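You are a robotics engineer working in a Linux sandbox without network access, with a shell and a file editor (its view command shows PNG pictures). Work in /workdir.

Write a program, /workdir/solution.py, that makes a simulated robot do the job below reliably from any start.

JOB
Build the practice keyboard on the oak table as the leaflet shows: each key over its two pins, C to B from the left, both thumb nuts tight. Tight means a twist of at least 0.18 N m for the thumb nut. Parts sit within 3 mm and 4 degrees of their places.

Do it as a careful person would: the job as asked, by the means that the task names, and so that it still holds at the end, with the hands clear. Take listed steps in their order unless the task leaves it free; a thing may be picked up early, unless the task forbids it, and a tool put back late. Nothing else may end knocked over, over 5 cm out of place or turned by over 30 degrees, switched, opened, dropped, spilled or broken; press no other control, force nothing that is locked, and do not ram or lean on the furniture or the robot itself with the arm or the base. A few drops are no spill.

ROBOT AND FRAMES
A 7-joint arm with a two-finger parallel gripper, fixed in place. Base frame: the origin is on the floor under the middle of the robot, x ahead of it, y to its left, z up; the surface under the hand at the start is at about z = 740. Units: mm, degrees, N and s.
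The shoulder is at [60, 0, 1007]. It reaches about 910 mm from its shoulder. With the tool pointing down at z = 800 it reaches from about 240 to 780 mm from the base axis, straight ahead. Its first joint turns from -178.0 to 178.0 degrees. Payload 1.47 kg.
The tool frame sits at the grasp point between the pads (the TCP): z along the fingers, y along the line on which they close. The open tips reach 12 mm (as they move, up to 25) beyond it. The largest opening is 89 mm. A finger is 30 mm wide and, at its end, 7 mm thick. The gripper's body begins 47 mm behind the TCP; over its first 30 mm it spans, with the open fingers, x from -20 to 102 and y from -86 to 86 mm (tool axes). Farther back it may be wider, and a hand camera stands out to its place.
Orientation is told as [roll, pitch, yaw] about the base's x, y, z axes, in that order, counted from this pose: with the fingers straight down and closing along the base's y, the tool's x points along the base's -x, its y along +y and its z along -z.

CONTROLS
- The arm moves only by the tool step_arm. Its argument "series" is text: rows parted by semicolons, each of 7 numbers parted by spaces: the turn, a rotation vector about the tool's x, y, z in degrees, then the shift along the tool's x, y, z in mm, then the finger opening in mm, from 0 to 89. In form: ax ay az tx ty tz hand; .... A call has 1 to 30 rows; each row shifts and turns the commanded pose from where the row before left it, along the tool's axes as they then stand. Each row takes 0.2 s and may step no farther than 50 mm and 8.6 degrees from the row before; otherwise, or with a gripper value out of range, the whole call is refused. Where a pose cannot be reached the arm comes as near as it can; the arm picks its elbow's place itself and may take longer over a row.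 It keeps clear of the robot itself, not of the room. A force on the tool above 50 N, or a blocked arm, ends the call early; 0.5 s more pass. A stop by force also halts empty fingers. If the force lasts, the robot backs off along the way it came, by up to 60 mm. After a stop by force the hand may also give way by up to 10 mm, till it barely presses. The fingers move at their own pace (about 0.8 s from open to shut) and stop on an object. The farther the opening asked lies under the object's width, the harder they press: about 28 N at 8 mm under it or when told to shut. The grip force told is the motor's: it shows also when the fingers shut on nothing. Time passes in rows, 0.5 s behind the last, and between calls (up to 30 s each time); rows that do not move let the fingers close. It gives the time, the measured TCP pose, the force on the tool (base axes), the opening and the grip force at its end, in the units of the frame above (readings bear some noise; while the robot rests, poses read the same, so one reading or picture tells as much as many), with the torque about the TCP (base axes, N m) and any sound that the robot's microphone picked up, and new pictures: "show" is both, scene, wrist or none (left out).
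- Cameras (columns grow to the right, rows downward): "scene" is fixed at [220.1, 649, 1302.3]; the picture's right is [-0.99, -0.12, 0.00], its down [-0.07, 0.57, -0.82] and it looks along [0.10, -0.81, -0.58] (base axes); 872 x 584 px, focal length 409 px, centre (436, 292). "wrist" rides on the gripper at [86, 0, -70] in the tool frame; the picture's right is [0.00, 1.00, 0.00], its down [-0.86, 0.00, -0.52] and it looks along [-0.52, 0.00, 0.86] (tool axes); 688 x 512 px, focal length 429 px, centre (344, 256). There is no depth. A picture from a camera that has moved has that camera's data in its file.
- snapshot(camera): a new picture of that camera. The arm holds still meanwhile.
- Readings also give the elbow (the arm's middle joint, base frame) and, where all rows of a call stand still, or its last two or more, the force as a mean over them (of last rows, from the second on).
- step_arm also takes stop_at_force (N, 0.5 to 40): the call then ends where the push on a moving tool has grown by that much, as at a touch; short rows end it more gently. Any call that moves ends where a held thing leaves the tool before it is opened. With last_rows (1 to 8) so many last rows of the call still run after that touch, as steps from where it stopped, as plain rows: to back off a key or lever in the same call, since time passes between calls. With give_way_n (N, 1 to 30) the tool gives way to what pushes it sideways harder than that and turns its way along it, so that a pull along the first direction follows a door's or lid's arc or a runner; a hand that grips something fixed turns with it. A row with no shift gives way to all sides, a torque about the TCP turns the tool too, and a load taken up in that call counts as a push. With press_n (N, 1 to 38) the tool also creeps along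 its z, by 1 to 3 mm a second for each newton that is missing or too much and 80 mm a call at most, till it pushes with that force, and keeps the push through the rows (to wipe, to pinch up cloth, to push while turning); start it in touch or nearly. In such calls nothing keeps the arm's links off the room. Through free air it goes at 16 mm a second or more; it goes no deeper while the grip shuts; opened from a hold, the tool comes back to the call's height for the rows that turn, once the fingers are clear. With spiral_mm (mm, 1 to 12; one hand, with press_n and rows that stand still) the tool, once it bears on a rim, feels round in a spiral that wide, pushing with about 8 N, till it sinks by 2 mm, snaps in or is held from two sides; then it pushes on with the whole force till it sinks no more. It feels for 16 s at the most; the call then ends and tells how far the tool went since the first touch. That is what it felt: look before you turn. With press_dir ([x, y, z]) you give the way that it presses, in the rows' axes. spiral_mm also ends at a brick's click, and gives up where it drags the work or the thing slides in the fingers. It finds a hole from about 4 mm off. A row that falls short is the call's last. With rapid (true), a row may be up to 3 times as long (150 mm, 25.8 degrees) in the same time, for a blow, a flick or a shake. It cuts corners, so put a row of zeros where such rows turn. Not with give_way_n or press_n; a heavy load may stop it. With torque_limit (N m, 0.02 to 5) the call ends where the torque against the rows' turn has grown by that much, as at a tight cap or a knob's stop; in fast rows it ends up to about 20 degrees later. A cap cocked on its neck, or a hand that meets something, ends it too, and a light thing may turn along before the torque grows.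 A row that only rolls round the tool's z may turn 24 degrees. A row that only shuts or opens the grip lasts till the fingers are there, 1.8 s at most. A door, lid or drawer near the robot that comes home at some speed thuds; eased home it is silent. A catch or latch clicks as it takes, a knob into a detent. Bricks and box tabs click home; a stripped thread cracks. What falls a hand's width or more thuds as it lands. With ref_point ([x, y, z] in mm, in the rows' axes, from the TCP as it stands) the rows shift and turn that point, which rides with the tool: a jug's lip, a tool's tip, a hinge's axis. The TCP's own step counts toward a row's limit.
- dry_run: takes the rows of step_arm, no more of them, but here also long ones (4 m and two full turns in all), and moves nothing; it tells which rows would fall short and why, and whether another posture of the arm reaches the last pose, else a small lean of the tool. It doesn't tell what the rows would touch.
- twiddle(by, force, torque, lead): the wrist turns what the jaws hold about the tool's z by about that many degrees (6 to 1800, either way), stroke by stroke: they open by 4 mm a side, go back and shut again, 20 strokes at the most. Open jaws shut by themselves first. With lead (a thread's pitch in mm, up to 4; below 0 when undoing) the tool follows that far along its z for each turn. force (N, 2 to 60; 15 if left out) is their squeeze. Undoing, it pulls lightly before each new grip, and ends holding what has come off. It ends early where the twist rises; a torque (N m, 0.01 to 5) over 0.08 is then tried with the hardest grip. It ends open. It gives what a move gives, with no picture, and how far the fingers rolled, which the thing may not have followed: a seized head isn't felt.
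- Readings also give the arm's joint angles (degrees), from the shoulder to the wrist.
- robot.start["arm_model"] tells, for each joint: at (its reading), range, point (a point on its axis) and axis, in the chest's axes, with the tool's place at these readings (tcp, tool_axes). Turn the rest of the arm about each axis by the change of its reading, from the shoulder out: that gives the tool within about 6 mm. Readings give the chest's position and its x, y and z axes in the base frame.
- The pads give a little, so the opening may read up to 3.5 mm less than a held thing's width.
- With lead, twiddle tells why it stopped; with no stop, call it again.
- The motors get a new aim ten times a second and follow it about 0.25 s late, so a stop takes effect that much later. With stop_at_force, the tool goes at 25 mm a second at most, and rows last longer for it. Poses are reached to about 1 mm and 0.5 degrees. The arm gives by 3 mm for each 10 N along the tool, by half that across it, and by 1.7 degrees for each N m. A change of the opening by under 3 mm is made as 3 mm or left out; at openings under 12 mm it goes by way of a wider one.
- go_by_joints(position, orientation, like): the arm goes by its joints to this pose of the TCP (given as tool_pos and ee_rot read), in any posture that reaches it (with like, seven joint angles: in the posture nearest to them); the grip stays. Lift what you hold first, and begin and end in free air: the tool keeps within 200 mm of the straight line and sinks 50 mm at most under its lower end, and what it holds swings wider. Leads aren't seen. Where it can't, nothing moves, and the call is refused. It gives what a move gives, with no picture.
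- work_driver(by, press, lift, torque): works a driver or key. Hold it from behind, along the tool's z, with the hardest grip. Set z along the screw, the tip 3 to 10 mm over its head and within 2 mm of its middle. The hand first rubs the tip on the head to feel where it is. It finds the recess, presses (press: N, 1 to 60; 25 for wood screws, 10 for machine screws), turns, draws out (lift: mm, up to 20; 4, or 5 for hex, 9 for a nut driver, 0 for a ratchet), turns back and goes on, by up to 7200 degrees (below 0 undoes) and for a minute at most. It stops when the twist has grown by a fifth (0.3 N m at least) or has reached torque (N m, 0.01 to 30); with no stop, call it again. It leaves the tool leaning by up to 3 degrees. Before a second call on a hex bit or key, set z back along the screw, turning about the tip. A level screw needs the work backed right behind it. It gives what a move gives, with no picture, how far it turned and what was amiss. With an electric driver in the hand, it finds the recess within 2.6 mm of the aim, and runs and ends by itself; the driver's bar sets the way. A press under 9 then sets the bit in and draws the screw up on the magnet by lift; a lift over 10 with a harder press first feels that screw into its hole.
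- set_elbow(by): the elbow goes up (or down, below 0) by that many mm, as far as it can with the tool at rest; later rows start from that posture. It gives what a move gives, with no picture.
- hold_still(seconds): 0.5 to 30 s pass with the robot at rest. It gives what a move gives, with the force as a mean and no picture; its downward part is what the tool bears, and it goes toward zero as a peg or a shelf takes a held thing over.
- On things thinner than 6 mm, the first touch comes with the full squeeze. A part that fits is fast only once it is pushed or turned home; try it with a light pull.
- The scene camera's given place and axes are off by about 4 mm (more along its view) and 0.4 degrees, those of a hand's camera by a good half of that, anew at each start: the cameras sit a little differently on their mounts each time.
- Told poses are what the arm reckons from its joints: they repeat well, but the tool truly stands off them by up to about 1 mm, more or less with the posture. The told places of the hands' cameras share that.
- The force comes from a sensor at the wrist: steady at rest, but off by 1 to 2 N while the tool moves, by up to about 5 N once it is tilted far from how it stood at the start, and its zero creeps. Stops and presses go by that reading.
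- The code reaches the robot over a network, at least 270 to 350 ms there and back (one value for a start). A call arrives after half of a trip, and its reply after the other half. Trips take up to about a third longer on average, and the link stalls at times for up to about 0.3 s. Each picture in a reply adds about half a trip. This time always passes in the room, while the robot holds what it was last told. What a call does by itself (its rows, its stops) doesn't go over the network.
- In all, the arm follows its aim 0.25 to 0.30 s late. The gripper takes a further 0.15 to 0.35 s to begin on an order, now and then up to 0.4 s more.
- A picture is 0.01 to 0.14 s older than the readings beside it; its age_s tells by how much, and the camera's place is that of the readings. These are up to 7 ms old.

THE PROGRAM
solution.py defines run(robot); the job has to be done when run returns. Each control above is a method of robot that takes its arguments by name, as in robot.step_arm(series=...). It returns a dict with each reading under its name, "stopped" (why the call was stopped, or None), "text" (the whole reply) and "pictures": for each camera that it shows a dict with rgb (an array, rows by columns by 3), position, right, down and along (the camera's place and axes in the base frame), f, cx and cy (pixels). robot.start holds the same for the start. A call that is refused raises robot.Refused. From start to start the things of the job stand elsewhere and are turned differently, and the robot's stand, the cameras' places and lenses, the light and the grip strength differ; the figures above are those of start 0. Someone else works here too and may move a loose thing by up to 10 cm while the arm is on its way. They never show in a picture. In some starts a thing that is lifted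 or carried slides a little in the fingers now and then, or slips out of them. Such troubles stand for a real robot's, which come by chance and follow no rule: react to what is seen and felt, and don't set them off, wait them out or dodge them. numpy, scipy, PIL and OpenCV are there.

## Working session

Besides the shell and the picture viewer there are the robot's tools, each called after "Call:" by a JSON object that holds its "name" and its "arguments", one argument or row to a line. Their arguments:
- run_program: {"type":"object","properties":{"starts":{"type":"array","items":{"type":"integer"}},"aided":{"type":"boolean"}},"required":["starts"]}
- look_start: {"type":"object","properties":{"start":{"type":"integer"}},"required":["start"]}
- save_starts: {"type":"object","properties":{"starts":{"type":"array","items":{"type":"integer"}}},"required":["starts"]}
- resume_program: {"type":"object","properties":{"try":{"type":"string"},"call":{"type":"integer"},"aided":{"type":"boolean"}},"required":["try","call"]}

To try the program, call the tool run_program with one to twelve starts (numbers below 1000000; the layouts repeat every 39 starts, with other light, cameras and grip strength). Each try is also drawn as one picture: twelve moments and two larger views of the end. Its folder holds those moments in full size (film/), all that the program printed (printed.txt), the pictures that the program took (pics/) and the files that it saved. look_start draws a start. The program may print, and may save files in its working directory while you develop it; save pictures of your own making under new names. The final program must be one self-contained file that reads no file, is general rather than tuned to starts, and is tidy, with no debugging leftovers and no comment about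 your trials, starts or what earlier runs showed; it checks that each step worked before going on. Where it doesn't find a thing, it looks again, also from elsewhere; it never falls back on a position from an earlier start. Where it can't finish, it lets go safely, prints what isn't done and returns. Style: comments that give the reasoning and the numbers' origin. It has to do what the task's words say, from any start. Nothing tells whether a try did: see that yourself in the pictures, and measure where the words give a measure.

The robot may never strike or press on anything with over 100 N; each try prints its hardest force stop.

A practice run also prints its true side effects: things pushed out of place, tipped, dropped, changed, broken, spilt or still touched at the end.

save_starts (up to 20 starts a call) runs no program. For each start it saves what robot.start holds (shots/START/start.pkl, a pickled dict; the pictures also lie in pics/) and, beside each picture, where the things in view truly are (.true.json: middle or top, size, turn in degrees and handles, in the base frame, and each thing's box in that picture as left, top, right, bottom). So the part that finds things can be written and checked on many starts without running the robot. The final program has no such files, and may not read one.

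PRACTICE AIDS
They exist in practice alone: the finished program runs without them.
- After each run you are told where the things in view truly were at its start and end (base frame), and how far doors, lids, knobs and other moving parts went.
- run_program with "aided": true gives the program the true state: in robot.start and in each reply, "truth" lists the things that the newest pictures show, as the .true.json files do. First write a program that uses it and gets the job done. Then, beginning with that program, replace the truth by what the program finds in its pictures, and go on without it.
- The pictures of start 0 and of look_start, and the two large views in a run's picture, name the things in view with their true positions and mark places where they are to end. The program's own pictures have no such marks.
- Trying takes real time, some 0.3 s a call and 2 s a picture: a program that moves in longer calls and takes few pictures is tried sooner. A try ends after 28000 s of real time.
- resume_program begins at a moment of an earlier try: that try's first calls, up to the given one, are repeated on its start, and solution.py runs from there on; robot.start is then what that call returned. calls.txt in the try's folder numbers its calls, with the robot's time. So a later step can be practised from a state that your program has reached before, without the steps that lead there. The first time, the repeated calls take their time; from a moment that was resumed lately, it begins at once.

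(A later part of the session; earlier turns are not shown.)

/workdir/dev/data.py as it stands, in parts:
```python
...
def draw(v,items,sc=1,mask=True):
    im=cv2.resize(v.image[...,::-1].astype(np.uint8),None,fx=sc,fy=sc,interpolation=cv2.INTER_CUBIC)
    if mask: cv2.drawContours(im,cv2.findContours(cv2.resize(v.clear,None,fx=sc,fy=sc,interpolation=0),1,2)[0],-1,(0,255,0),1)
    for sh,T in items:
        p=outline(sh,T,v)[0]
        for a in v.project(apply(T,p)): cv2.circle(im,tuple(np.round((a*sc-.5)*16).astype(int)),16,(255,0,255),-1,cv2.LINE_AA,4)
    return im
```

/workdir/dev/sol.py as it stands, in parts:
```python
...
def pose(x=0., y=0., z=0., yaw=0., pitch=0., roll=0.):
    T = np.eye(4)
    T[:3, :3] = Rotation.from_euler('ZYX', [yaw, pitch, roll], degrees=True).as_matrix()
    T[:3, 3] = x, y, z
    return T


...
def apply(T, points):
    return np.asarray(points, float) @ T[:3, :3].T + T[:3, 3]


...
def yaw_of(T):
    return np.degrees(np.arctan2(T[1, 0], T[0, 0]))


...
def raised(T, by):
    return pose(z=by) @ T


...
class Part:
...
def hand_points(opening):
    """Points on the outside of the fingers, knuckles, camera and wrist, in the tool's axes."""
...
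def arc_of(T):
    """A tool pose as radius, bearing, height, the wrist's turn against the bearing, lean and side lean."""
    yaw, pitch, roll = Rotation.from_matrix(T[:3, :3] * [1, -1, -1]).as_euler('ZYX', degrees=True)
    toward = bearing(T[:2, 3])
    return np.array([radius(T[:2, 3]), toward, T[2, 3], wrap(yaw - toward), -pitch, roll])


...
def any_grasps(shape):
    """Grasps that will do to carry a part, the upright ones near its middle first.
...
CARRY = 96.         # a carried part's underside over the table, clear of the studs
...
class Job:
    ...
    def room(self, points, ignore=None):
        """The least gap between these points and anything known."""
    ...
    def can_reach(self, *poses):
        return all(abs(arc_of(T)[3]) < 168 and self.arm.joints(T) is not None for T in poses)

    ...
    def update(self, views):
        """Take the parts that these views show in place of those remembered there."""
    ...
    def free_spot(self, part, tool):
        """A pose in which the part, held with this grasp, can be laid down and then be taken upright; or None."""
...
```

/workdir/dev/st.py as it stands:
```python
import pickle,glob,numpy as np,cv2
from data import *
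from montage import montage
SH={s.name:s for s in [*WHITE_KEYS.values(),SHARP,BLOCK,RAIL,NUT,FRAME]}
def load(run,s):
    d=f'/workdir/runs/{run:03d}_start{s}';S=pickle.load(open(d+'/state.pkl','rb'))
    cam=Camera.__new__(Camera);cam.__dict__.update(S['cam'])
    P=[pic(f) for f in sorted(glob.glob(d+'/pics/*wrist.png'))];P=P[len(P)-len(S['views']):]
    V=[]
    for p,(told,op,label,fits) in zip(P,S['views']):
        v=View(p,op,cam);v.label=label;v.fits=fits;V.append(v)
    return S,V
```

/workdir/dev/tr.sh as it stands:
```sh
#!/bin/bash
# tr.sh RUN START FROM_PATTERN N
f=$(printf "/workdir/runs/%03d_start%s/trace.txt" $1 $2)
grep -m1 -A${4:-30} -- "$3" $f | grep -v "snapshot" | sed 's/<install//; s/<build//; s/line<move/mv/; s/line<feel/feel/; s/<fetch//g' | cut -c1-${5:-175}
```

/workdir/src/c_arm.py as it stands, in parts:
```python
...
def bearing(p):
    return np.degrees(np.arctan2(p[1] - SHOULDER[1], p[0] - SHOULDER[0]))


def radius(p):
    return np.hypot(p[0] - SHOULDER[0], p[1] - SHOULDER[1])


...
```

```bash
cd /workdir/dev; cat montage.py; cat > v1.py <<'E'
from st import *
S,V=load(16,36)
idx=[i for i,v in enumerate(V) if v.label=='take']
print([(i,v.label) for i,v in enumerate(V)][:30])
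i=idx[1]
ims=[draw(V[k],[(SH[n],T) for n,T in V[k].fits]) for k in (i,i+1,i+2)]
S2,V2=load(16,33)
i=[i for i,v in enumerate(V2) if v.label=='take'][1]
ims.append(draw(V2[i],[(SH[n],T) for n,T in V2[i].fits]))
cv2.imwrite('/workdir/view/a.png',np.vstack([np.hstack(ims[:2]),np.hstack(ims[2:])]))
E
python v1.py; ./tr.sh 16 17 "== D key at call 1[5-9]" 60 230
```

```text
import sys, cv2, numpy as np
def montage(files, cols, out, scale=1.0, labels=None):
    ims=[cv2.imread(f) if isinstance(f,str) else f for f in files]
    ims=[cv2.resize(i,None,fx=scale,fy=scale,interpolation=cv2.INTER_AREA if scale<1 else cv2.INTER_CUBIC) for i in ims]
    h=max(i.shape[0] for i in ims); w=max(i.shape[1] for i in ims)
    rows=(len(ims)+cols-1)//cols
    M=np.zeros((rows*h,cols*w,3),np.uint8)
    for k,i in enumerate(ims):
        r,c=divmod(k,cols); M[r*h:r*h+i.shape[0],c*w:c*w+i.shape[1]]=i
        if labels: cv2.putText(M,str(labels[k]),(c*w+4,r*h+20),0,0.7,(0,255,255),2)
    cv2.imwrite(out,M)
import pickle
def load(run,n):
    import glob
    d=glob.glob(f'/workdir/runs/{run:03d}_*')[0]
    return pickle.load(open(f'{d}/{n}.pkl','rb'))
def bgr(p): return np.ascontiguousarray(p['rgb'][...,::-1])
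[(0, 'overlook'), (1, 'overlook'), (2, 'overlook'), (3, 'overlook'), (4, 'overlook'), (5, 'overlook'), (6, 'overlook'), (7, 'overlook'), (8, 'overlook'), (9, 'overlook'), (10, 'overlook'), (11, 'calibrate'), (12, 'calibrate'), (13, 'calibrate'), (14, 'calibrate'), (15, 'take'), (16, 'measure'), (17, 'set_in'), (18, 'take'), (19, 'overlook'), (20, 'overlook'), (21, 'overlook'), (22, 'overlook'), (23, 'overlook'), (24, 'overlook'), (25, 'overlook'), (26, 'overlook'), (27, 'overlook'), (28, 'overlook'), (29, 'overlook')]
== D key at call 169
#170 t330  travel<take<bring_near (108.74 212.93 98.54 | 94.59 -44.90 -20.00) F 0.4 -0.3 0.3 M 0.0 0.02 0.03 w 49.6 0.2 q 22 72 57 68 -13 33 -83
   fit D key confirm<take<bring_near (143.43 330.54 0.24 | 94.44 0.00 -0.00) moved [-0.44  0.3  -0.  ] [-0.   -0.    0.04] [[120, 120], [47, 47], [14, 14], [18, 18]]
#172 t332  mv<take (121.12 242.84 68.44 | 94.59 -44.90 -20.10) F 0.6 0.0 0.5 M -0.04 0.05 0.06 w 23.6 0.2 q 29 77 55 59 -13 34 -83
#173 t333  mv<take (125.23 253.31 58.54 | 94.59 -44.90 -20.00) F 0.7 -0.2 0.0 M 0.02 0.07 0.07 w 23.6 0.0 q 31 79 55 55 -13 34 -84
#174 t337  feel<take (133.86 274.66 39.64 | 94.59 -44.90 -20.00) F 0.4 0.0 0.2 M -0.01 0.04 0.04 w 23.6 0.0 q 38 84 54 44 -13 37 -85 stopped in row 12: the force on the tool changed by as much as was asked; the commanded pose now 
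   !! TROUBLE the fingers met something at the D key take<bring_near
#175 t338  grip<let_go<recover (134.49 273.32 39.94 | 94.59 -44.90 -20.00) F 0.2 -0.2 0.1 M 0.0 0.01 0.0 w 31.6 0.1 q 38 84 54 44 -13 37 -85
#176 t341  line<let_go<recover (105.28 206.92 104.04 | 94.59 -44.90 -20.10) F 0.1 0.0 0.0 M -0.01 0.02 0.03 w 31.6 0.0 q 20 71 57 70 -12 33 -83
#177 t344  travel<overlook<recover (20.48 120.89 326.24 | 11.59 -31.20 0.10) F 0.5 0.1 0.8 M -0.06 0.09 0.03 w 88.3 0.0 q 34 14 24 95 -9 39 6
#179 t348  travel<overlook<recover (-52.88 315.07 324.94 | 29.59 -31.10 -0.10) F 0.3 -0.6 0.4 M 0.04 0.05 0.04 w 88.3 0.0 q 46 16 32 95 -13 40 8
   parts 1 D k(378,773,138)0.93
== D key at call 180
#181 t352  travel<take<bring_near (104.92 214.35 98.64 | 93.29 -45.00 -20.00) F 0.4 -0.2 0.3 M -0.01 0.02 0.03 w 50.4 0.1 q 20 72 58 71 -16 31 -80
   fit D key confirm<take<bring_near (142.24 331.41 0.24 | 93.35 0.00 -0.00) moved [-0.76  0.33 -0.  ] [-0. -0. -0.] [[118, 118], [50, 50], [14, 14], [18, 18]]
#183 t354  mv<take (118.36 244.04 68.04 | 93.49 -44.90 -20.20) F 0.2 -0.2 0.4 M -0.02 0.0 0.02 w 23.2 0.2 q 27 77 56 62 -16 31 -80
#184 t356  mv<take (122.54 254.01 59.24 | 93.49 -44.90 -20.20) F 0.3 -0.3 0.8 M -0.06 0.0 0.03 w 23.2 0.0 q 30 79 56 59 -16 32 -81
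#185 t359  feel<take (133.50 279.11 35.04 | 93.49 -44.90 -20.10) F 0.8 0.0 0.4 M -0.03 0.06 0.08 w 23.2 0.0 q 38 85 55 46 -15 35 -82
#186 t361  grip<take<bring_near (134.35 278.41 37.74 | 93.49 -45.00 -20.40) F 0.6 -0.1 2.9 M 0.01 0.02 0.01 w 12.4 27.3 q 38 85 55 46 -15 35 -82
#187 t363  mv<take (133.36 279.54 72.44 | 93.49 -44.90 -20.20) F 0.4 -0.3 0.5 M -0.02 0.02 0.04 w 0.0 20.3 q 36 81 55 49 -15 35 -80 stopped in row 3: the held thing left the tool; the commanded pose is now the measured one
   !! TROUBLE stopped in row 3: the held thing left the tool; the commanded pose is now the measured one move<take<bring_near
#188 t365  grip<let_go<recover (133.50 279.68 72.64 | 93.49 -44.90 -20.20) F 0.4 -0.3 0.5 M -0.02 0.02 0.04 w 7.9 0.1 q 36 81 55 49 -15 35 -80
#189 t367  line<let_go<recover (113.48 237.05 115.24 | 93.49 -44.90 -20.20) F 0.5 -0.4 0.3 M 0.0 0.04 0.04 w 7.9 0.0 q 24 71 57 66 -15 33 -78
#190 t370  travel<overlook<recover (19.70 125.48 326.34 | 11.99 -30.90 -0.40) F 0.6 0.0 0.0 M 0.0 0.07 0.05 w 88.8 0.0 q 33 15 26 95 -11 40 7
#192 t374  travel<overlook<recover (-54.16 319.17 324.94 | 29.79 -31.10 -0.00) F 0.4 0.0 0.8 M -0.07 0.06 0.03 w 88.8 0.1 q 45 16 33 95 -14 40 9
   parts 1 D k(381,773,122)0.98
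== D key at call 193
#194 t378  travel<take<bring_near (104.43 217.67 117.44 | 77.09 -30.00 -10.20) F 0.3 -0.4 0.3 M 0.03 0.03 0.02 w 49.9 0.0 q 33 60 42 65 -17 40 -57
   fit D key confirm<take<bring_near (151.07 329.38 0.24 | 77.25 -0.00 -0.00) moved [-0.54  0.31 -0.  ] [-0.   -0.    0.01] [[87, 87], [53, 50], [14, 14], [0, 0]]
#196 t381  mv<take (116.95 237.26 77.44 | 77.09 -29.90 -10.10) F 0.2 -0.4 0.7 M 0.0 0.01 0.01 w 22.1 0.1 q 38 68 39 57 -18 40 -58
#197 t383  mv<take (121.33 243.90 65.54 | 77.19 -30.00 -10.20) F 0.5 -0.1 0.4 M -0.03 0.06 0.04 w 22.1 0.1 q 40 70 39 53 -18 40 -58
#198 t386  feel<take (131.38 258.89 34.24 | 77.19 -29.90 -10.20) F 0.5 0.0 0.2 M -0.02 0.06 0.04 w 22.1 0.0 q 46 78 38 41 -18 43 -60
#199 t388  grip<take<bring_near (131.38 258.89 35.34 | 77.09 -30.00 -10.20) F 1.1 0.0 2.0 M 0.03 0.1 0.04 w 12.4 27.8 q 46 78 38 41 -18 43 -60
#200 t390  mv<take (129.96 260.31 73.44 | 77.19 -29.80 -10.10) F 0.6 -0.3 -0.4 M -0.03 0.04 0.04 w 12.4 27.5 q 45 74 38 43 -18 45 -58
#201 t391  mv<take (114.33 235.63 122.64 | 77.09 -29.90 -10.10) F 0.5 0.0 -0.4 M -0.08 0.03 0.03 w 12.4 27.8 q 38 63 40 58 -17 43 -57
#202 t395  travel<lay_down<bring_near (-194.67 275.29 130.24 | 87.69 -29.70 -9.90) F 0.4 0.2 -0.3 M -0.09 0.01 0.04 w 12.0 27.6 q 0 26 73 137 -12 12 -52
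#203 t397  mv<lay_down (-193.89 274.94 59.34 | 87.69 -29.70 -9.90) F 0.0 -0.7 0.0 M 0.0 -0.05 -0.01 w 12.0 28.3 q 17 31 52 137 -16 1 -52
#204 t401  feel<lay_down (-193.46 274.79 35.54 | 87.79 -30.10 -10.10) F 0.2 -0.4 0.7 M 0.0 0.0 0.0 w 12.0 28.7 q 22 34 46 136 -18 -1 -52 stopped in row 14: the force on the tool changed by as much as was asked; the commanded pose 
#205 t403  grip<lay_down<bring_near (-193.61 274.09 35.24 | 87.79 -30.10 -10.10) F 0.3 -0.5 0.6 M 0.02 0.02 0.0 w 20.4 0.1 q 21 34 47 136 -18 -1 -52
#206 t405  mv<lay_down (-212.49 227.49 117.64 | 87.79 -30.10 -10.10) F 0.0 0.0 0.4 M -0.03 0.0 0.01 w 20.4 0.2 q -16 28 81 144 -16 11 -55
#207 t408  travel<take (-187.73 320.68 128.34 | 87.79 0.20 -0.10) F 0.3 0.0 0.4 M 0.0 0.04 0.01 w 50.4 0.1 q 38 31 50 104 -28 58 -31
   fit D key confirm<take (-185.18 347.22 0.24 | 86.17 0.00 -0.00) moved [ 0.71 -1.78 -0.  ] [ 0.   -0.   -1.77] [[102, 28], [63, 14], [14, 5], [20, 9]]
   !! TROUBLE the D key is not where it was take
#209 t410  grip<let_go<recover (-187.73 320.54 128.34 | 87.79 0.20 -0.10) F 0.4 -0.1 0.2 M 0.02 0.06 0.0 w 58.3 0.1 q 38 31 50 104 -28 57 -31
#210 t411  line<let_go<recover (-188.58 321.39 135.84 | 87.79 0.10 -0.10) F 0.2 -0.1 0.7 M 0.02 0.03 0.0 w 58.3 0.0 q 38 30 51 104 -28 58 -31
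#211 t414  travel<overlook<recover (-148.00 243.60 320.94 | 27.99 -31.00 0.20) F 0.1 -0.5 0.2 M 0.04 0.02 0.03 w 88.8 0.0 q 13 -15 55 122 23 37 -16
#213 t417  travel<overlook<recover (-250.37 380.09 320.54 | 46.09 -30.90 -0.30) F 0.6 -0.2 0.3 M 0.0 0.08 0.05 w 88.8 0.0 q 24 -18 61 121 27 38 -19
   parts 1 D k(137,553,127)0.90
== D key at call 214
#215 t421  travel<take (-183.56 321.04 128.94 | 81.99 0.10 -0.30) F 0.0 -0.3 0.6 M 0.04 -0.01 0.0 w 49.9 0.0 q 37 32 52 103 -30 58 -25
```

View /workdir/view/a.png

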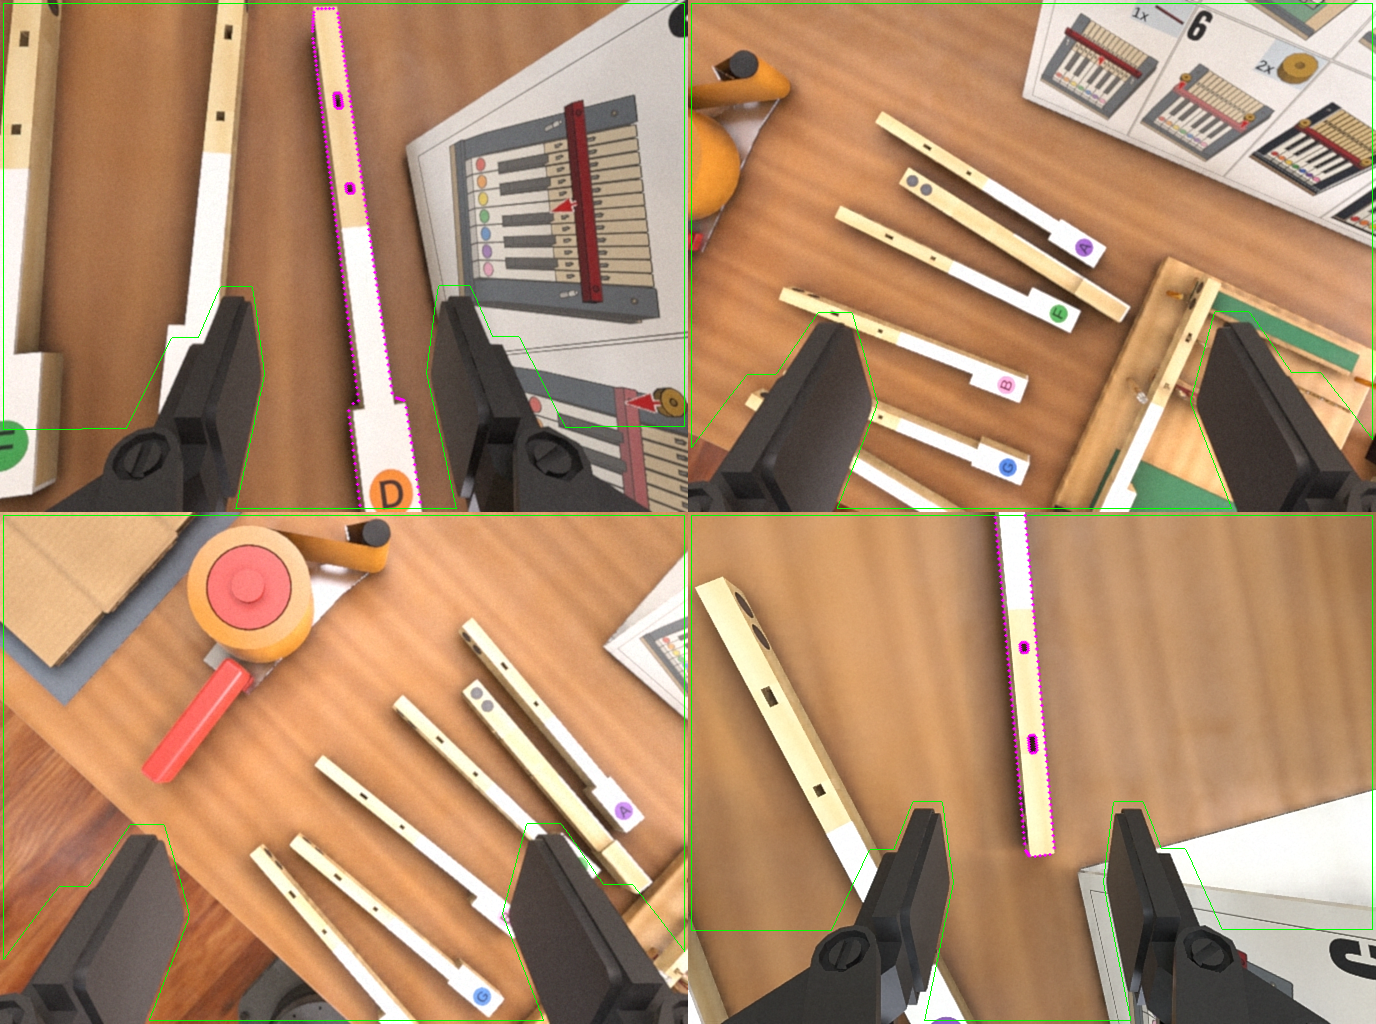

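```bash
cd /workdir/dev; ./tr.sh 16 17 "== D sharp" 9 200; ./tr.sh 16 17 "== left end block" 140 190 | grep -v "mv<come_over" | cut -c1-190
```

```text
== D sharp at call 252
#253 t490  travel<take (-163.50 -200.88 129.54 | -87.41 -0.10 0.10) F 0.0 -0.2 0.4 M 0.04 0.01 0.0 w 49.9 0.0 q 11 12 12 118 -3 49 67
   fit sharp confirm<take (-162.87 -226.79 0.24 | -87.38 -0.00 0.00) moved [ 0.01 -0.    0.  ] [ 0.    0.   -0.15] [[58, 58], [66, 41], [14, 14], [20, 20]]
#255 t492  mv<take (-163.93 -200.74 83.04 | -87.31 -0.10 0.00) F 0.3 -0.1 0.6 M 0.02 0.05 0.0 w 19.9 0.0 q 12 17 11 120 -5 42 68
#256 t493  mv<take (-162.94 -200.74 69.84 | -87.31 -0.10 0.10) F 0.5 -0.1 0.7 M 0.01 0.08 0.0 w 19.9 0.1 q 12 19 11 120 -5 40 69
#257 t497  feel<take (-163.29 -201.09 32.54 | -87.31 -0.20 0.10) F 0.1 -0.2 0.5 M 0.04 0.01 0.0 w 19.9 0.1 q 10 24 12 121 -8 35 71
#258 t499  grip<take (-163.22 -201.17 32.64 | -87.31 -0.10 0.10) F 0.0 0.0 0.5 M 0.0 -0.02 0.01 w 12.4 27.5 q 10 24 12 121 -8 35 71
#259 t500  mv<take (-163.65 -200.46 73.54 | -87.31 -0.10 0.10) F 0.5 -0.2 -0.1 M 0.03 0.08 0.01 w 0.0 23.0 q 10 18 13 120 -6 40 70 stopped in row 3: the held thing left the tool; the commanded pose is
   !! TROUBLE stopped in row 3: the held thing left the tool; the commanded pose is now the measured one move<take
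== left end block at call 341
#342 t655  travel<take (15.31 -264.20 141.64 | -92.81 0.10 0.00) F 0.4 -0.2 0.5 M 0.03 0.07 0.01 w 49.9 0.1 q 19 52 9 52 -7 74 74
   fit end block confirm<take (14.90 -284.32 0.24 | -93.02 -0.00 0.00) moved [-0.21  0.69  0.  ] [-0.    0.    0.05] [[133, 133], [24, 24], [0, 0]]
#344 t657  mv<take (16.09 -264.84 95.64 | -92.71 0.10 0.00) F -0.1 -0.5 0.9 M 0.08 -0.01 0.01 w 34.8 0.1 q 18 54 8 57 -7 68 74
#345 t659  mv<take (16.51 -264.84 82.24 | -92.71 0.10 0.00) F -0.1 -0.3 0.3 M 0.05 0.0 0.0 w 34.8 0.1 q 18 55 8 57 -7 67 74
#346 t662  feel<take (16.02 -264.77 45.74 | -92.71 0.10 0.00) F -0.4 -0.3 0.7 M 0.04 -0.05 0.01 w 34.8 0.1 q 19 58 8 59 -7 63 74
#347 t664  grip<take (16.09 -264.70 46.14 | -92.71 0.10 0.00) F -0.2 -0.2 0.9 M 0.05 -0.05 0.02 w 28.1 27.8 q 19 57 8 59 -7 63 74
#348 t666  mv<take (16.80 -264.56 86.14 | -92.71 0.10 0.10) F 0.4 -0.3 -0.3 M 0.06 0.06 0.0 w 28.1 28.3 q 19 55 8 57 -7 67 74
#349 t668  mv<take (16.23 -264.42 142.04 | -92.71 0.10 0.10) F 0.1 -0.4 -0.7 M 0.07 0.03 0.0 w 28.1 27.8 q 19 52 8 52 -6 75 74
#350 t672  travel (-34.47 98.34 141.04 | -0.01 0.30 -0.20) F 0.3 -0.6 -0.1 M 0.08 0.06 0.0 w 28.1 28.2 q 30 34 32 89 -20 62 22
   fit end block measure<come_over<set_in (-12.07 97.13 87.98 | -0.38 -1.57 -0.19) moved [ 2.11 -0.04  1.6 ] [-0.08 -1.7  -0.34] [[96, 81], [24, 19], [0, 0]]
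#355 t678  feel<set_in (-34.33 97.35 121.14 | 0.49 1.10 -0.00) F 0.4 0.0 1.0 M 0.05 0.0 0.0 w 28.1 28.0 q 30 36 31 89 -20 61 22 stopped in row 4: the force on the tool changed by as much as 
   fit end block measure<come_over<set_in (-13.91 97.76 88.83 | -0.03 -0.97 -0.03) moved [ 1.78 -0.2   1.41] [ 0.02 -1.1  -0.16] [[98, 93], [24, 12], [0, 0]]
   fit end block measure<come_over<set_in (-14.07 97.76 88.81 | -0.03 -0.99 -0.03) moved [ 7.61 -0.2   1.39] [ 0.02 -1.12 -0.16] [[96, 91], [24, 17], [0, 0]]
#360 t684  feel<set_in (-36.10 98.69 121.84 | 0.49 2.70 -0.00) F 0.3 0.0 0.8 M 0.02 0.02 0.01 w 28.1 27.8 q 31 37 31 87 -20 63 22 stopped in row 4: the force on the tool changed by as much a
   fit end block measure<come_over<set_in (-15.96 97.03 86.46 | 0.03 0.45 -0.13) moved [-0.45  0.04 -0.5 ] [-0.12  0.28  0.04] [[98, 93], [24, 15], [0, 0]]
#365 t691  feel<set_in (-35.88 97.35 121.64 | 0.49 2.70 -0.00) F 0.4 -0.3 1.1 M 0.06 0.05 0.0 w 28.1 27.7 q 31 37 31 87 -19 63 21 stopped in row 4: the force on the tool changed by as much a
   fit end block measure<come_over<set_in (-12.81 98.03 88.24 | -0.07 -0.20 -0.12) moved [ 1.2  -0.16  0.97] [-0.   -0.67 -0.1 ] [[97, 91], [24, 10], [0, 0]]
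   fit end block measure<come_over<set_in (-12.81 98.03 88.24 | -0.07 -0.20 -0.12) moved [ 7.2  -0.16  0.97] [-0.   -0.67 -0.1 ] [[97, 91], [24, 10], [0, 0]]
   fit end block measure<come_over<set_in (-5.24 98.05 88.28 | -0.06 -0.19 -0.05) moved [ 2.76 -0.14  1.07] [ 0.07 -0.66 -0.09] [[99, 94], [24, 3], [0, 0]]
   fit end block measure<come_over<set_in (-20.52 98.06 88.25 | -0.05 -0.17 -0.06) moved [ 5.49 -0.12  0.91] [ 0.06 -0.64 -0.08] [[96, 92], [24, 3], [0, 0]]
   fit end block measure<come_over<set_in (-5.25 98.05 88.28 | -0.06 -0.19 -0.05) moved [-3.24 -0.14  1.07] [ 0.07 -0.66 -0.09] [[99, 94], [24, 3], [0, 0]]
#370 t697  feel<set_in (-35.04 98.62 122.14 | 0.49 3.30 0.50) F 0.1 0.1 1.6 M 0.05 -0.02 0.01 w 28.1 28.0 q 31 37 31 86 -19 64 21 stopped in row 3: the force on the tool changed by as much a
   fit end block measure<come_over<set_in (-13.73 97.32 86.77 | -0.08 0.19 0.25) moved [ 0.24 -0.04  0.15] [-0.06 -0.19 -0.01] [[97, 90], [24, 10], [0, 0]]
   fit end block measure<come_over<set_in (-13.73 97.32 86.77 | -0.08 0.19 0.25) moved [ 6.24 -0.04  0.15] [-0.06 -0.19 -0.01] [[97, 90], [24, 10], [0, 0]]
   fit end block measure<come_over<set_in (-6.18 97.34 86.74 | -0.07 0.23 0.33) moved [ 1.78 -0.02  0.18] [ 0.01 -0.15 -0.  ] [[99, 94], [24, 3], [0, 0]]
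   fit end block measure<come_over<set_in (-21.47 97.36 86.82 | -0.07 0.23 0.32) moved [ 4.49 -0.02  0.15] [ 0.01 -0.15  0.  ] [[96, 91], [24, 3], [0, 0]]
   fit end block measure<come_over<set_in (-6.18 97.34 86.75 | -0.07 0.23 0.33) moved [-4.21 -0.02  0.18] [ 0.01 -0.14 -0.  ] [[99, 94], [24, 3], [0, 0]]
#375 t704  feel<set_in (-34.89 97.49 121.74 | 0.49 3.30 0.50) F 0.4 0.2 1.3 M 0.03 0.02 0.01 w 28.1 27.6 q 31 37 31 86 -19 64 21 stopped in row 3: the force on the tool changed by as much as
   fit end block measure<come_over<set_in (-15.50 97.91 87.78 | -0.11 -0.04 0.22) moved [ 0.41 -0.07  0.31] [-0.05 -0.23 -0.03] [[98, 91], [24, 10], [0, 0]]
   fit end block measure<come_over<set_in (-15.50 97.91 87.78 | -0.11 -0.04 0.22) moved [ 6.41 -0.07  0.32] [-0.05 -0.23 -0.03] [[97, 91], [24, 10], [0, 0]]
   fit end block measure<come_over<set_in (-7.95 97.92 87.84 | -0.10 -0.00 0.29) moved [ 1.95 -0.06  0.4 ] [ 0.03 -0.18 -0.02] [[101, 96], [24, 3], [0, 0]]
   fit end block measure<come_over<set_in (-23.23 97.94 87.81 | -0.10 0.02 0.29) moved [ 4.67 -0.05  0.33] [ 0.02 -0.17 -0.02] [[95, 91], [24, 3], [0, 0]]
   fit end block measure<come_over<set_in (-7.91 97.92 87.84 | -0.09 -0.01 0.29) moved [-4.   -0.06  0.4 ] [ 0.03 -0.19 -0.02] [[102, 96], [24, 3], [0, 0]]
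#380 t710  feel<set_in (-37.51 97.85 122.34 | 0.49 3.80 0.40) F 0.4 -0.2 1.5 M 0.06 0.0 0.01 w 28.1 28.0 q 31 37 31 86 -19 65 21 stopped in row 3: the force on the tool changed by as much as
   fit end block measure<come_over<set_in (-13.62 98.80 88.49 | -0.21 -0.18 0.19) moved [ 1.38 -0.18  1.18] [ 0.04 -0.59 -0.1 ] [[99, 92], [24, 6], [0, 0]]
   fit end block measure<come_over<set_in (-13.63 98.80 88.49 | -0.21 -0.17 0.19) moved [ 7.38 -0.18  1.18] [ 0.04 -0.59 -0.1 ] [[99, 92], [24, 6], [0, 0]]
   fit end block measure<come_over<set_in (-6.11 98.79 88.53 | -0.19 -0.19 0.24) moved [ 2.89 -0.17  1.27] [ 0.09 -0.61 -0.08] [[100, 92], [24, 3], [0, 0]]
   fit end block measure<come_over<set_in (-21.13 98.84 88.53 | -0.20 -0.17 0.24) moved [ 5.88 -0.15  1.16] [ 0.09 -0.58 -0.09] [[95, 89], [24, 3], [0, 0]]
   fit end block measure<come_over<set_in (-6.11 98.79 88.53 | -0.19 -0.19 0.24) moved [-3.1  -0.17  1.28] [ 0.09 -0.61 -0.09] [[103, 92], [24, 3], [0, 0]]
   !! TROUBLE the end block cannot be made out in the fingers measure<come_over<set_in
#383 t713  line<let_go<recover (-36.38 99.40 136.44 | 0.49 3.90 0.40) F 0.2 -0.5 -1.0 M 0.06 0.05 0.0 w 28.1 28.3 q 32 37 31 84 -18 67 21
#384 t716  travel<lay_down<let_go (-183.84 311.00 140.74 | 82.69 3.40 0.50) F 0.1 -0.2 0.5 M 0.03 0.03 0.0 w 0.0 22.3 q 39 31 50 100 -28 64 -27 stopped in row 13: the held thing left the too
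   !! TROUBLE stopped in row 13: the held thing left the tool; the commanded pose is now the measured one travel<lay_down<let_go
cpu 14.881534596
```

```bash
cd /workdir/dev; cat > v1.py <<'E'
from st import *
S,V=load(16,17)
idx=[i for i,v in enumerate(V) if v.fits and v.fits[0][0]=='end block']
print([(i,V[i].label) for i in idx])
ims=[draw(V[k],[(SH[n],T) for n,T in V[k].fits[:1]]) for k in (idx[-8],idx[-7],idx[-5],idx[-1])]
cv2.imwrite('/workdir/view/a.png',np.vstack([np.hstack(ims[:2]),np.hstack(ims[2:])]))
E
python v1.py;  ./tr.sh 16 19 "== left end block" 70 190 | grep -v "mv<" | cut -c1-170
```

```text
[(69, 'take'), (70, 'measure'), (71, 'measure'), (72, 'measure'), (73, 'measure'), (74, 'measure'), (75, 'measure'), (76, 'measure')]
== left end block at call 265
#266 t495  travel<take (32.65 -337.74 142.10 | -87.01 0.20 0.20) F 0.1 0.5 -0.2 M -0.08 0.02 0.01 w 50.5 0.0 q -5 31 -41 97 23 60 32
   fit end block confirm<take (30.72 -299.87 -0.00 | -87.01 0.00 -0.00) moved [-0.89 -0.21  0.  ] [0.   0.   0.16] [[172, 158], [24, 24], [24, 24]]
#270 t502  feel<take (33.35 -336.64 44.60 | -86.91 -0.10 0.10) F 0.2 0.0 -0.4 M 0.0 0.02 0.01 w 34.5 0.0 q -8 39 -36 100 29 49 28
#271 t504  grip<take (33.55 -336.74 44.80 | -86.91 -0.10 0.10) F 0.0 -0.2 -0.1 M -0.08 -0.02 0.02 w 28.1 27.7 q -8 39 -36 100 29 48 28
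#274 t511  travel (22.16 98.38 140.40 | -0.01 0.00 -0.10) F 0.3 0.2 -1.5 M -0.03 0.0 0.01 w 28.1 27.8 q 28 0 -19 131 0 48 8
   fit end block measure<come_over<set_in (-13.02 97.65 87.96 | -0.08 -0.25 -0.08) moved [ 0.15 -0.42  1.43] [ 0.14 -0.21 -0.  ] [[99, 96], [24, 24], [24, 22]]
#279 t518  feel<set_in (23.26 98.88 114.40 | -0.11 0.00 -0.10) F -0.1 -0.3 -1.6 M 0.0 -0.04 0.02 w 28.1 28.1 q 27 4 -18 132 1 43 7
#280 t520  feel<set_in (23.37 98.98 108.20 | -0.11 0.10 -0.10) F 0.2 -0.1 0.4 M -0.01 0.08 0.02 w 28.1 28.0 q 27 4 -18 132 2 42 7 stopped in row 5: the force on the tool 
   fit end block measure<come_over<set_in (-14.58 97.99 87.22 | -0.14 -0.33 -0.14) moved [ 0.04 -0.02  0.16] [-0.05 -0.08 -0.08] [[99, 95], [24, 24], [24, 16]]
#285 t528  feel<set_in (22.26 98.48 114.20 | -0.11 0.00 -0.10) F -0.1 0.2 -1.4 M -0.03 -0.06 0.0 w 28.1 28.1 q 27 3 -18 132 1 43 7
#286 t530  feel<set_in (22.46 98.88 107.90 | 0.39 0.30 -0.20) F -0.3 0.2 0.2 M -0.04 0.01 0.02 w 28.1 27.4 q 27 4 -18 132 2 43 7 stopped in row 6: the force on the tool c
   fit end block measure<come_over<set_in (-13.72 95.92 87.52 | 0.33 -0.08 -0.33) moved [ 0.06 -0.02  0.05] [-0.04 -0.01 -0.01] [[99, 84], [24, 24], [24, 14]]
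#291 t537  feel<set_in (22.36 97.68 113.90 | 0.39 0.30 -0.20) F -0.1 0.5 -1.2 M -0.04 -0.06 0.0 w 28.1 27.4 q 27 4 -18 132 1 43 7
#292 t539  feel<set_in (22.86 97.48 107.90 | 0.39 0.30 -0.20) F 0.3 0.1 0.0 M 0.01 0.03 0.01 w 28.1 28.2 q 27 4 -18 132 2 43 7 stopped in row 6: the force on the tool cha
   fit end block measure<come_over<set_in (-13.65 98.49 87.58 | 0.39 0.13 -0.36) moved [-0.15  0.   -0.03] [-0.02  0.22  0.05] [[99, 77], [24, 24], [24, 22]]
#297 t546  feel<set_in (23.07 99.18 114.30 | -0.11 0.20 -0.20) F -0.1 0.3 -1.3 M -0.06 -0.05 0.01 w 28.1 27.6 q 27 4 -17 132 1 43 8
#298 t551  feel<set_in (22.96 98.58 74.80 | -0.11 0.20 -0.20) F -0.2 -0.3 -1.2 M -0.01 -0.07 0.02 w 28.1 27.9 q 26 9 -17 134 4 37 6
#299 t553  grip<set_in (22.96 98.58 74.80 | -0.11 0.20 -0.20) F -0.2 -0.1 -0.3 M 0.0 -0.01 0.01 w 33.1 0.0 q 26 9 -17 134 4 37 6
   fit end block sits<set_in (-14.31 98.10 17.69 | -0.05 0.24 -0.01) moved [-0.31  0.1   0.69] [-0.01  0.24 -0.05] [[186, 167], [24, 17], [24, 22]]
== right end block at call 302
#303 t562  travel<take (101.96 -329.67 140.50 | -93.81 0.00 -0.20) F 0.0 0.1 -0.5 M -0.03 0.0 0.01 w 49.6 0.1 q -9 40 -36 81 24 66 44
   fit end block confirm<take (105.21 -292.08 -0.00 | -94.06 0.00 -0.00) moved [-0.77 -0.05  0.  ] [-0.    0.   -0.07] [[172, 156], [24, 24], [24, 24]]
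#307 t568  feel<take (103.06 -328.87 45.00 | -94.21 0.00 -0.10) F 0.0 0.0 -0.1 M 0.0 0.02 0.01 w 34.8 0.2 q -10 47 -32 85 28 55 43
#308 t570  grip<take (103.16 -328.77 45.20 | -94.21 0.00 -0.10) F -0.2 -0.2 0.4 M 0.15 0.0 0.04 w 28.1 28.1 q -10 47 -32 85 28 55 43
#311 t577  travel (23.20 -98.02 141.20 | -0.01 0.20 -0.20) F 0.1 0.1 -1.6 M -0.02 -0.02 0.01 w 28.1 27.8 q 7 3 -24 128 1 48 -17
   fit end block measure<come_over<set_in (-12.86 -98.93 86.97 | 0.09 0.04 -0.22) moved [ 0.43 -0.46  0.87] [ 0.13 -0.1   0.11] [[101, 98], [24, 22], [24, 18]]
#316 t584  feel<set_in (23.20 -97.52 115.20 | -0.01 0.20 -0.20) F 0.0 0.2 -1.7 M -0.04 -0.04 0.02 w 28.1 27.9 q 7 6 -24 129 3 44 -18
#317 t590  feel<set_in (22.70 -97.22 73.20 | -0.01 0.20 -0.20) F 0.0 0.2 -1.4 M -0.04 -0.05 0.01 w 28.1 28.0 q 6 11 -22 131 7 37 -21
#318 t591  grip<set_in (22.70 -97.12 73.30 | -0.01 0.20 -0.20) F 0.0 0.4 -0.4 M -0.06 0.01 0.01 w 33.1 0.0 q 6 11 -22 131 7 37 -21
   fit end block sits<set_in (-13.74 -97.07 18.06 | -0.10 0.38 -0.11) moved [0.26 0.93 1.06] [-0.11  0.38 -0.1 ] [[188, 134], [24, 17], [24, 24]]
== key rail at call 321
#322 t599  travel<take (-198.96 -20.70 125.00 | -90.01 0.20 -0.00) F 0.4 0.3 -0.3 M -0.05 0.07 0.0 w 49.6 0.1 q -7 -48 -6 172 -6 56 80
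   fit key rail confirm<take (-199.42 0.13 -0.00 | -90.04 -0.00 -0.00) moved [-0.43 -0.29 -0.  ] [-0.   -0.    0.02] [[149, 149], [24, 24], [24, 24]]
```

View /workdir/view/a.png

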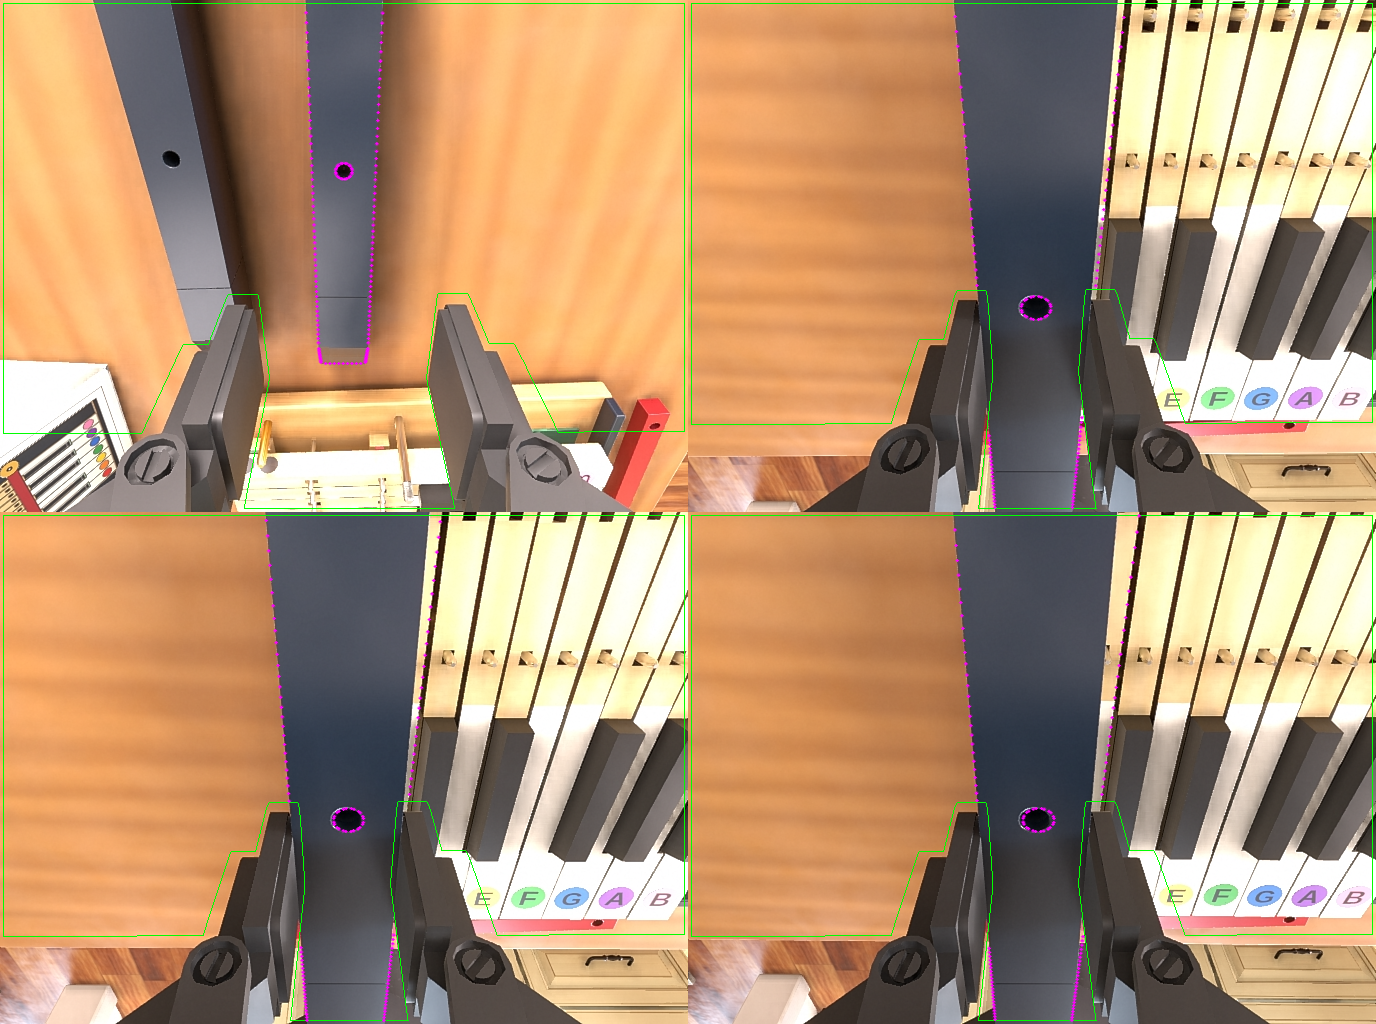

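```bash
cd /workdir/dev; cat > jb.py <<'E'
from st import *
def job_at(run,s,call=None):
    J=pickle.load(open(f'/workdir/runs/{run:03d}_start{s}/jobs.pkl','rb'))
    S=J[call if call is not None else min(J)]
    st=pickle.load(open(f'/workdir/shots/{s%39}/start.pkl','rb'))
    class R: start=st
    j=Job(R);P=lambda p:Part(SH[p[0]],np.array(p[1]))
    j.frame,j.leaflet=np.array(S['frame']),np.array(S['leaflet']);j.loose=[P(p) for p in S['loose']];j.spots=[np.array(T) for T in S['spots']]
    j.camera.__dict__.update({k:np.array(v) for k,v in S['cam'].items()})
    return j
def calls(run,s): return sorted(pickle.load(open(f'/workdir/runs/{run:03d}_start{s}/jobs.pkl','rb')))
E
cat > v1.py <<'E'
from jb import *
c=calls(16,6);print(c)
j=job_at(16,6,c[-1])
p=[p for p in j.loose if p.shape.name=='D key'][0]
print(p.middle,yaw_of(p.pose),bearing(p.middle),[radius(apply(p.pose,[x,0,0])) for x in(-148,0,102)])
for g in any_grasps(p.shape):
    T=p.pose@g.tool
    r=[j.can_reach(x) for x in(T,raised(T,40),T@pose(z=-CARRY))]
    if r[0]: print(g.tool[:3,3].round(),arc_of(T).round(),r,round(j.room(apply(T,hand_points(g.opening)),p),1),j.free_spot(p,g.tool) is not None)
print(len(any_grasps(p.shape)), Counter((round(arc_of(g.tool)[4]),round(abs(arc_of(g.tool)[5]))) for g in any_grasps(p.shape)))
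E
python v1.py; cat far2.py | head -50
```

```text
[28, 47, 53, 59, 78, 97, 122, 141, 160, 166, 172, 178]
[348.74943611 801.99819952 749.00000206] -36.68397118467157 70.19922099472508 [np.float64(896.6072708400873), np.float64(845.9353744994248), np.float64(824.7743157684432)]
528 Counter({(0, 5): 32, (0, 10): 32, (15, 5): 32, (0, 15): 32, (15, 10): 32, (30, 5): 32, (0, 20): 32, (15, 15): 28, (30, 10): 28, (45, 5): 28, (45, 10): 28, (45, 15): 28, (0, 25): 24, (30, 15): 24, (45, 20): 24, (15, 20): 22, (0, 0): 16, (15, 0): 16, (30, 0): 16, (45, 0): 14, (30, 20): 8})
from data import *
import sys
st=pickle.load(open('/workdir/shots/0/start.pkl','rb'))
class R: start=st
arm=Arm(R)
def grips(sh):
    if sh.kind=='white': y=sh.dot[:,1].mean();return [(-138,y,22.5),(-80,0,12.4),(92,0,12.4)]
    return [(sh.front+10,0,sh.width),(sh.back-10,0,sh.width)]
def gp(x,y,w,turn,lean,side):
    T=hand_pose(0,0,0,turn,lean,side);o=w+10;tip=tip_length(o)
    low=apply(T,box(-15,15,-o/2-7,o/2+7,tip,tip))[:,2].min();c=apply(T,[0,0,tip-4])
    return pose(x-c[0],y-c[1],2-low)@T
for s in range(39):
    for sh,P in true_parts(s):
        ok=False
        for x in HOLDS[sh.kind].places:
            for turn in {'rail':(0,180),'nut':(0,90,180,270)}.get(sh.kind,(0,)):
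                T=P@pose(yaw=turn)@hand_pose(x,0,33,0)
                ok|=abs(arc_of(T)[3])<168 and arm.joints(T) is not None and arm.joints(raised(T,96)) is not None
        if ok: continue
        res=[]
        for g in grips(sh):
            b=None
            for side in range(0,41,5):
                for lean in (0,15,30,45,55):
                    for turn in (0,180):
                        for sg in (1,-1):
                            T=P@gp(*g,turn,lean,sg*side)
                            if b is None and arm.joints(T) is not None: b=(side,lean)
                if b: break
            p=apply(P,[g[0],g[1],0]);res.append(f'x{g[0]:.0f}:r{radius(p):.0f},psi{abs(wrap(2*(bearing(p)-yaw_of(P))))/2:.0f},{b}' if b else '')
        m=apply(P,sh.middle);print(s,sh.name,m[:2].round(),'rel%.0f'%wrap(yaw_of(P)-bearing(m)),*res)
```

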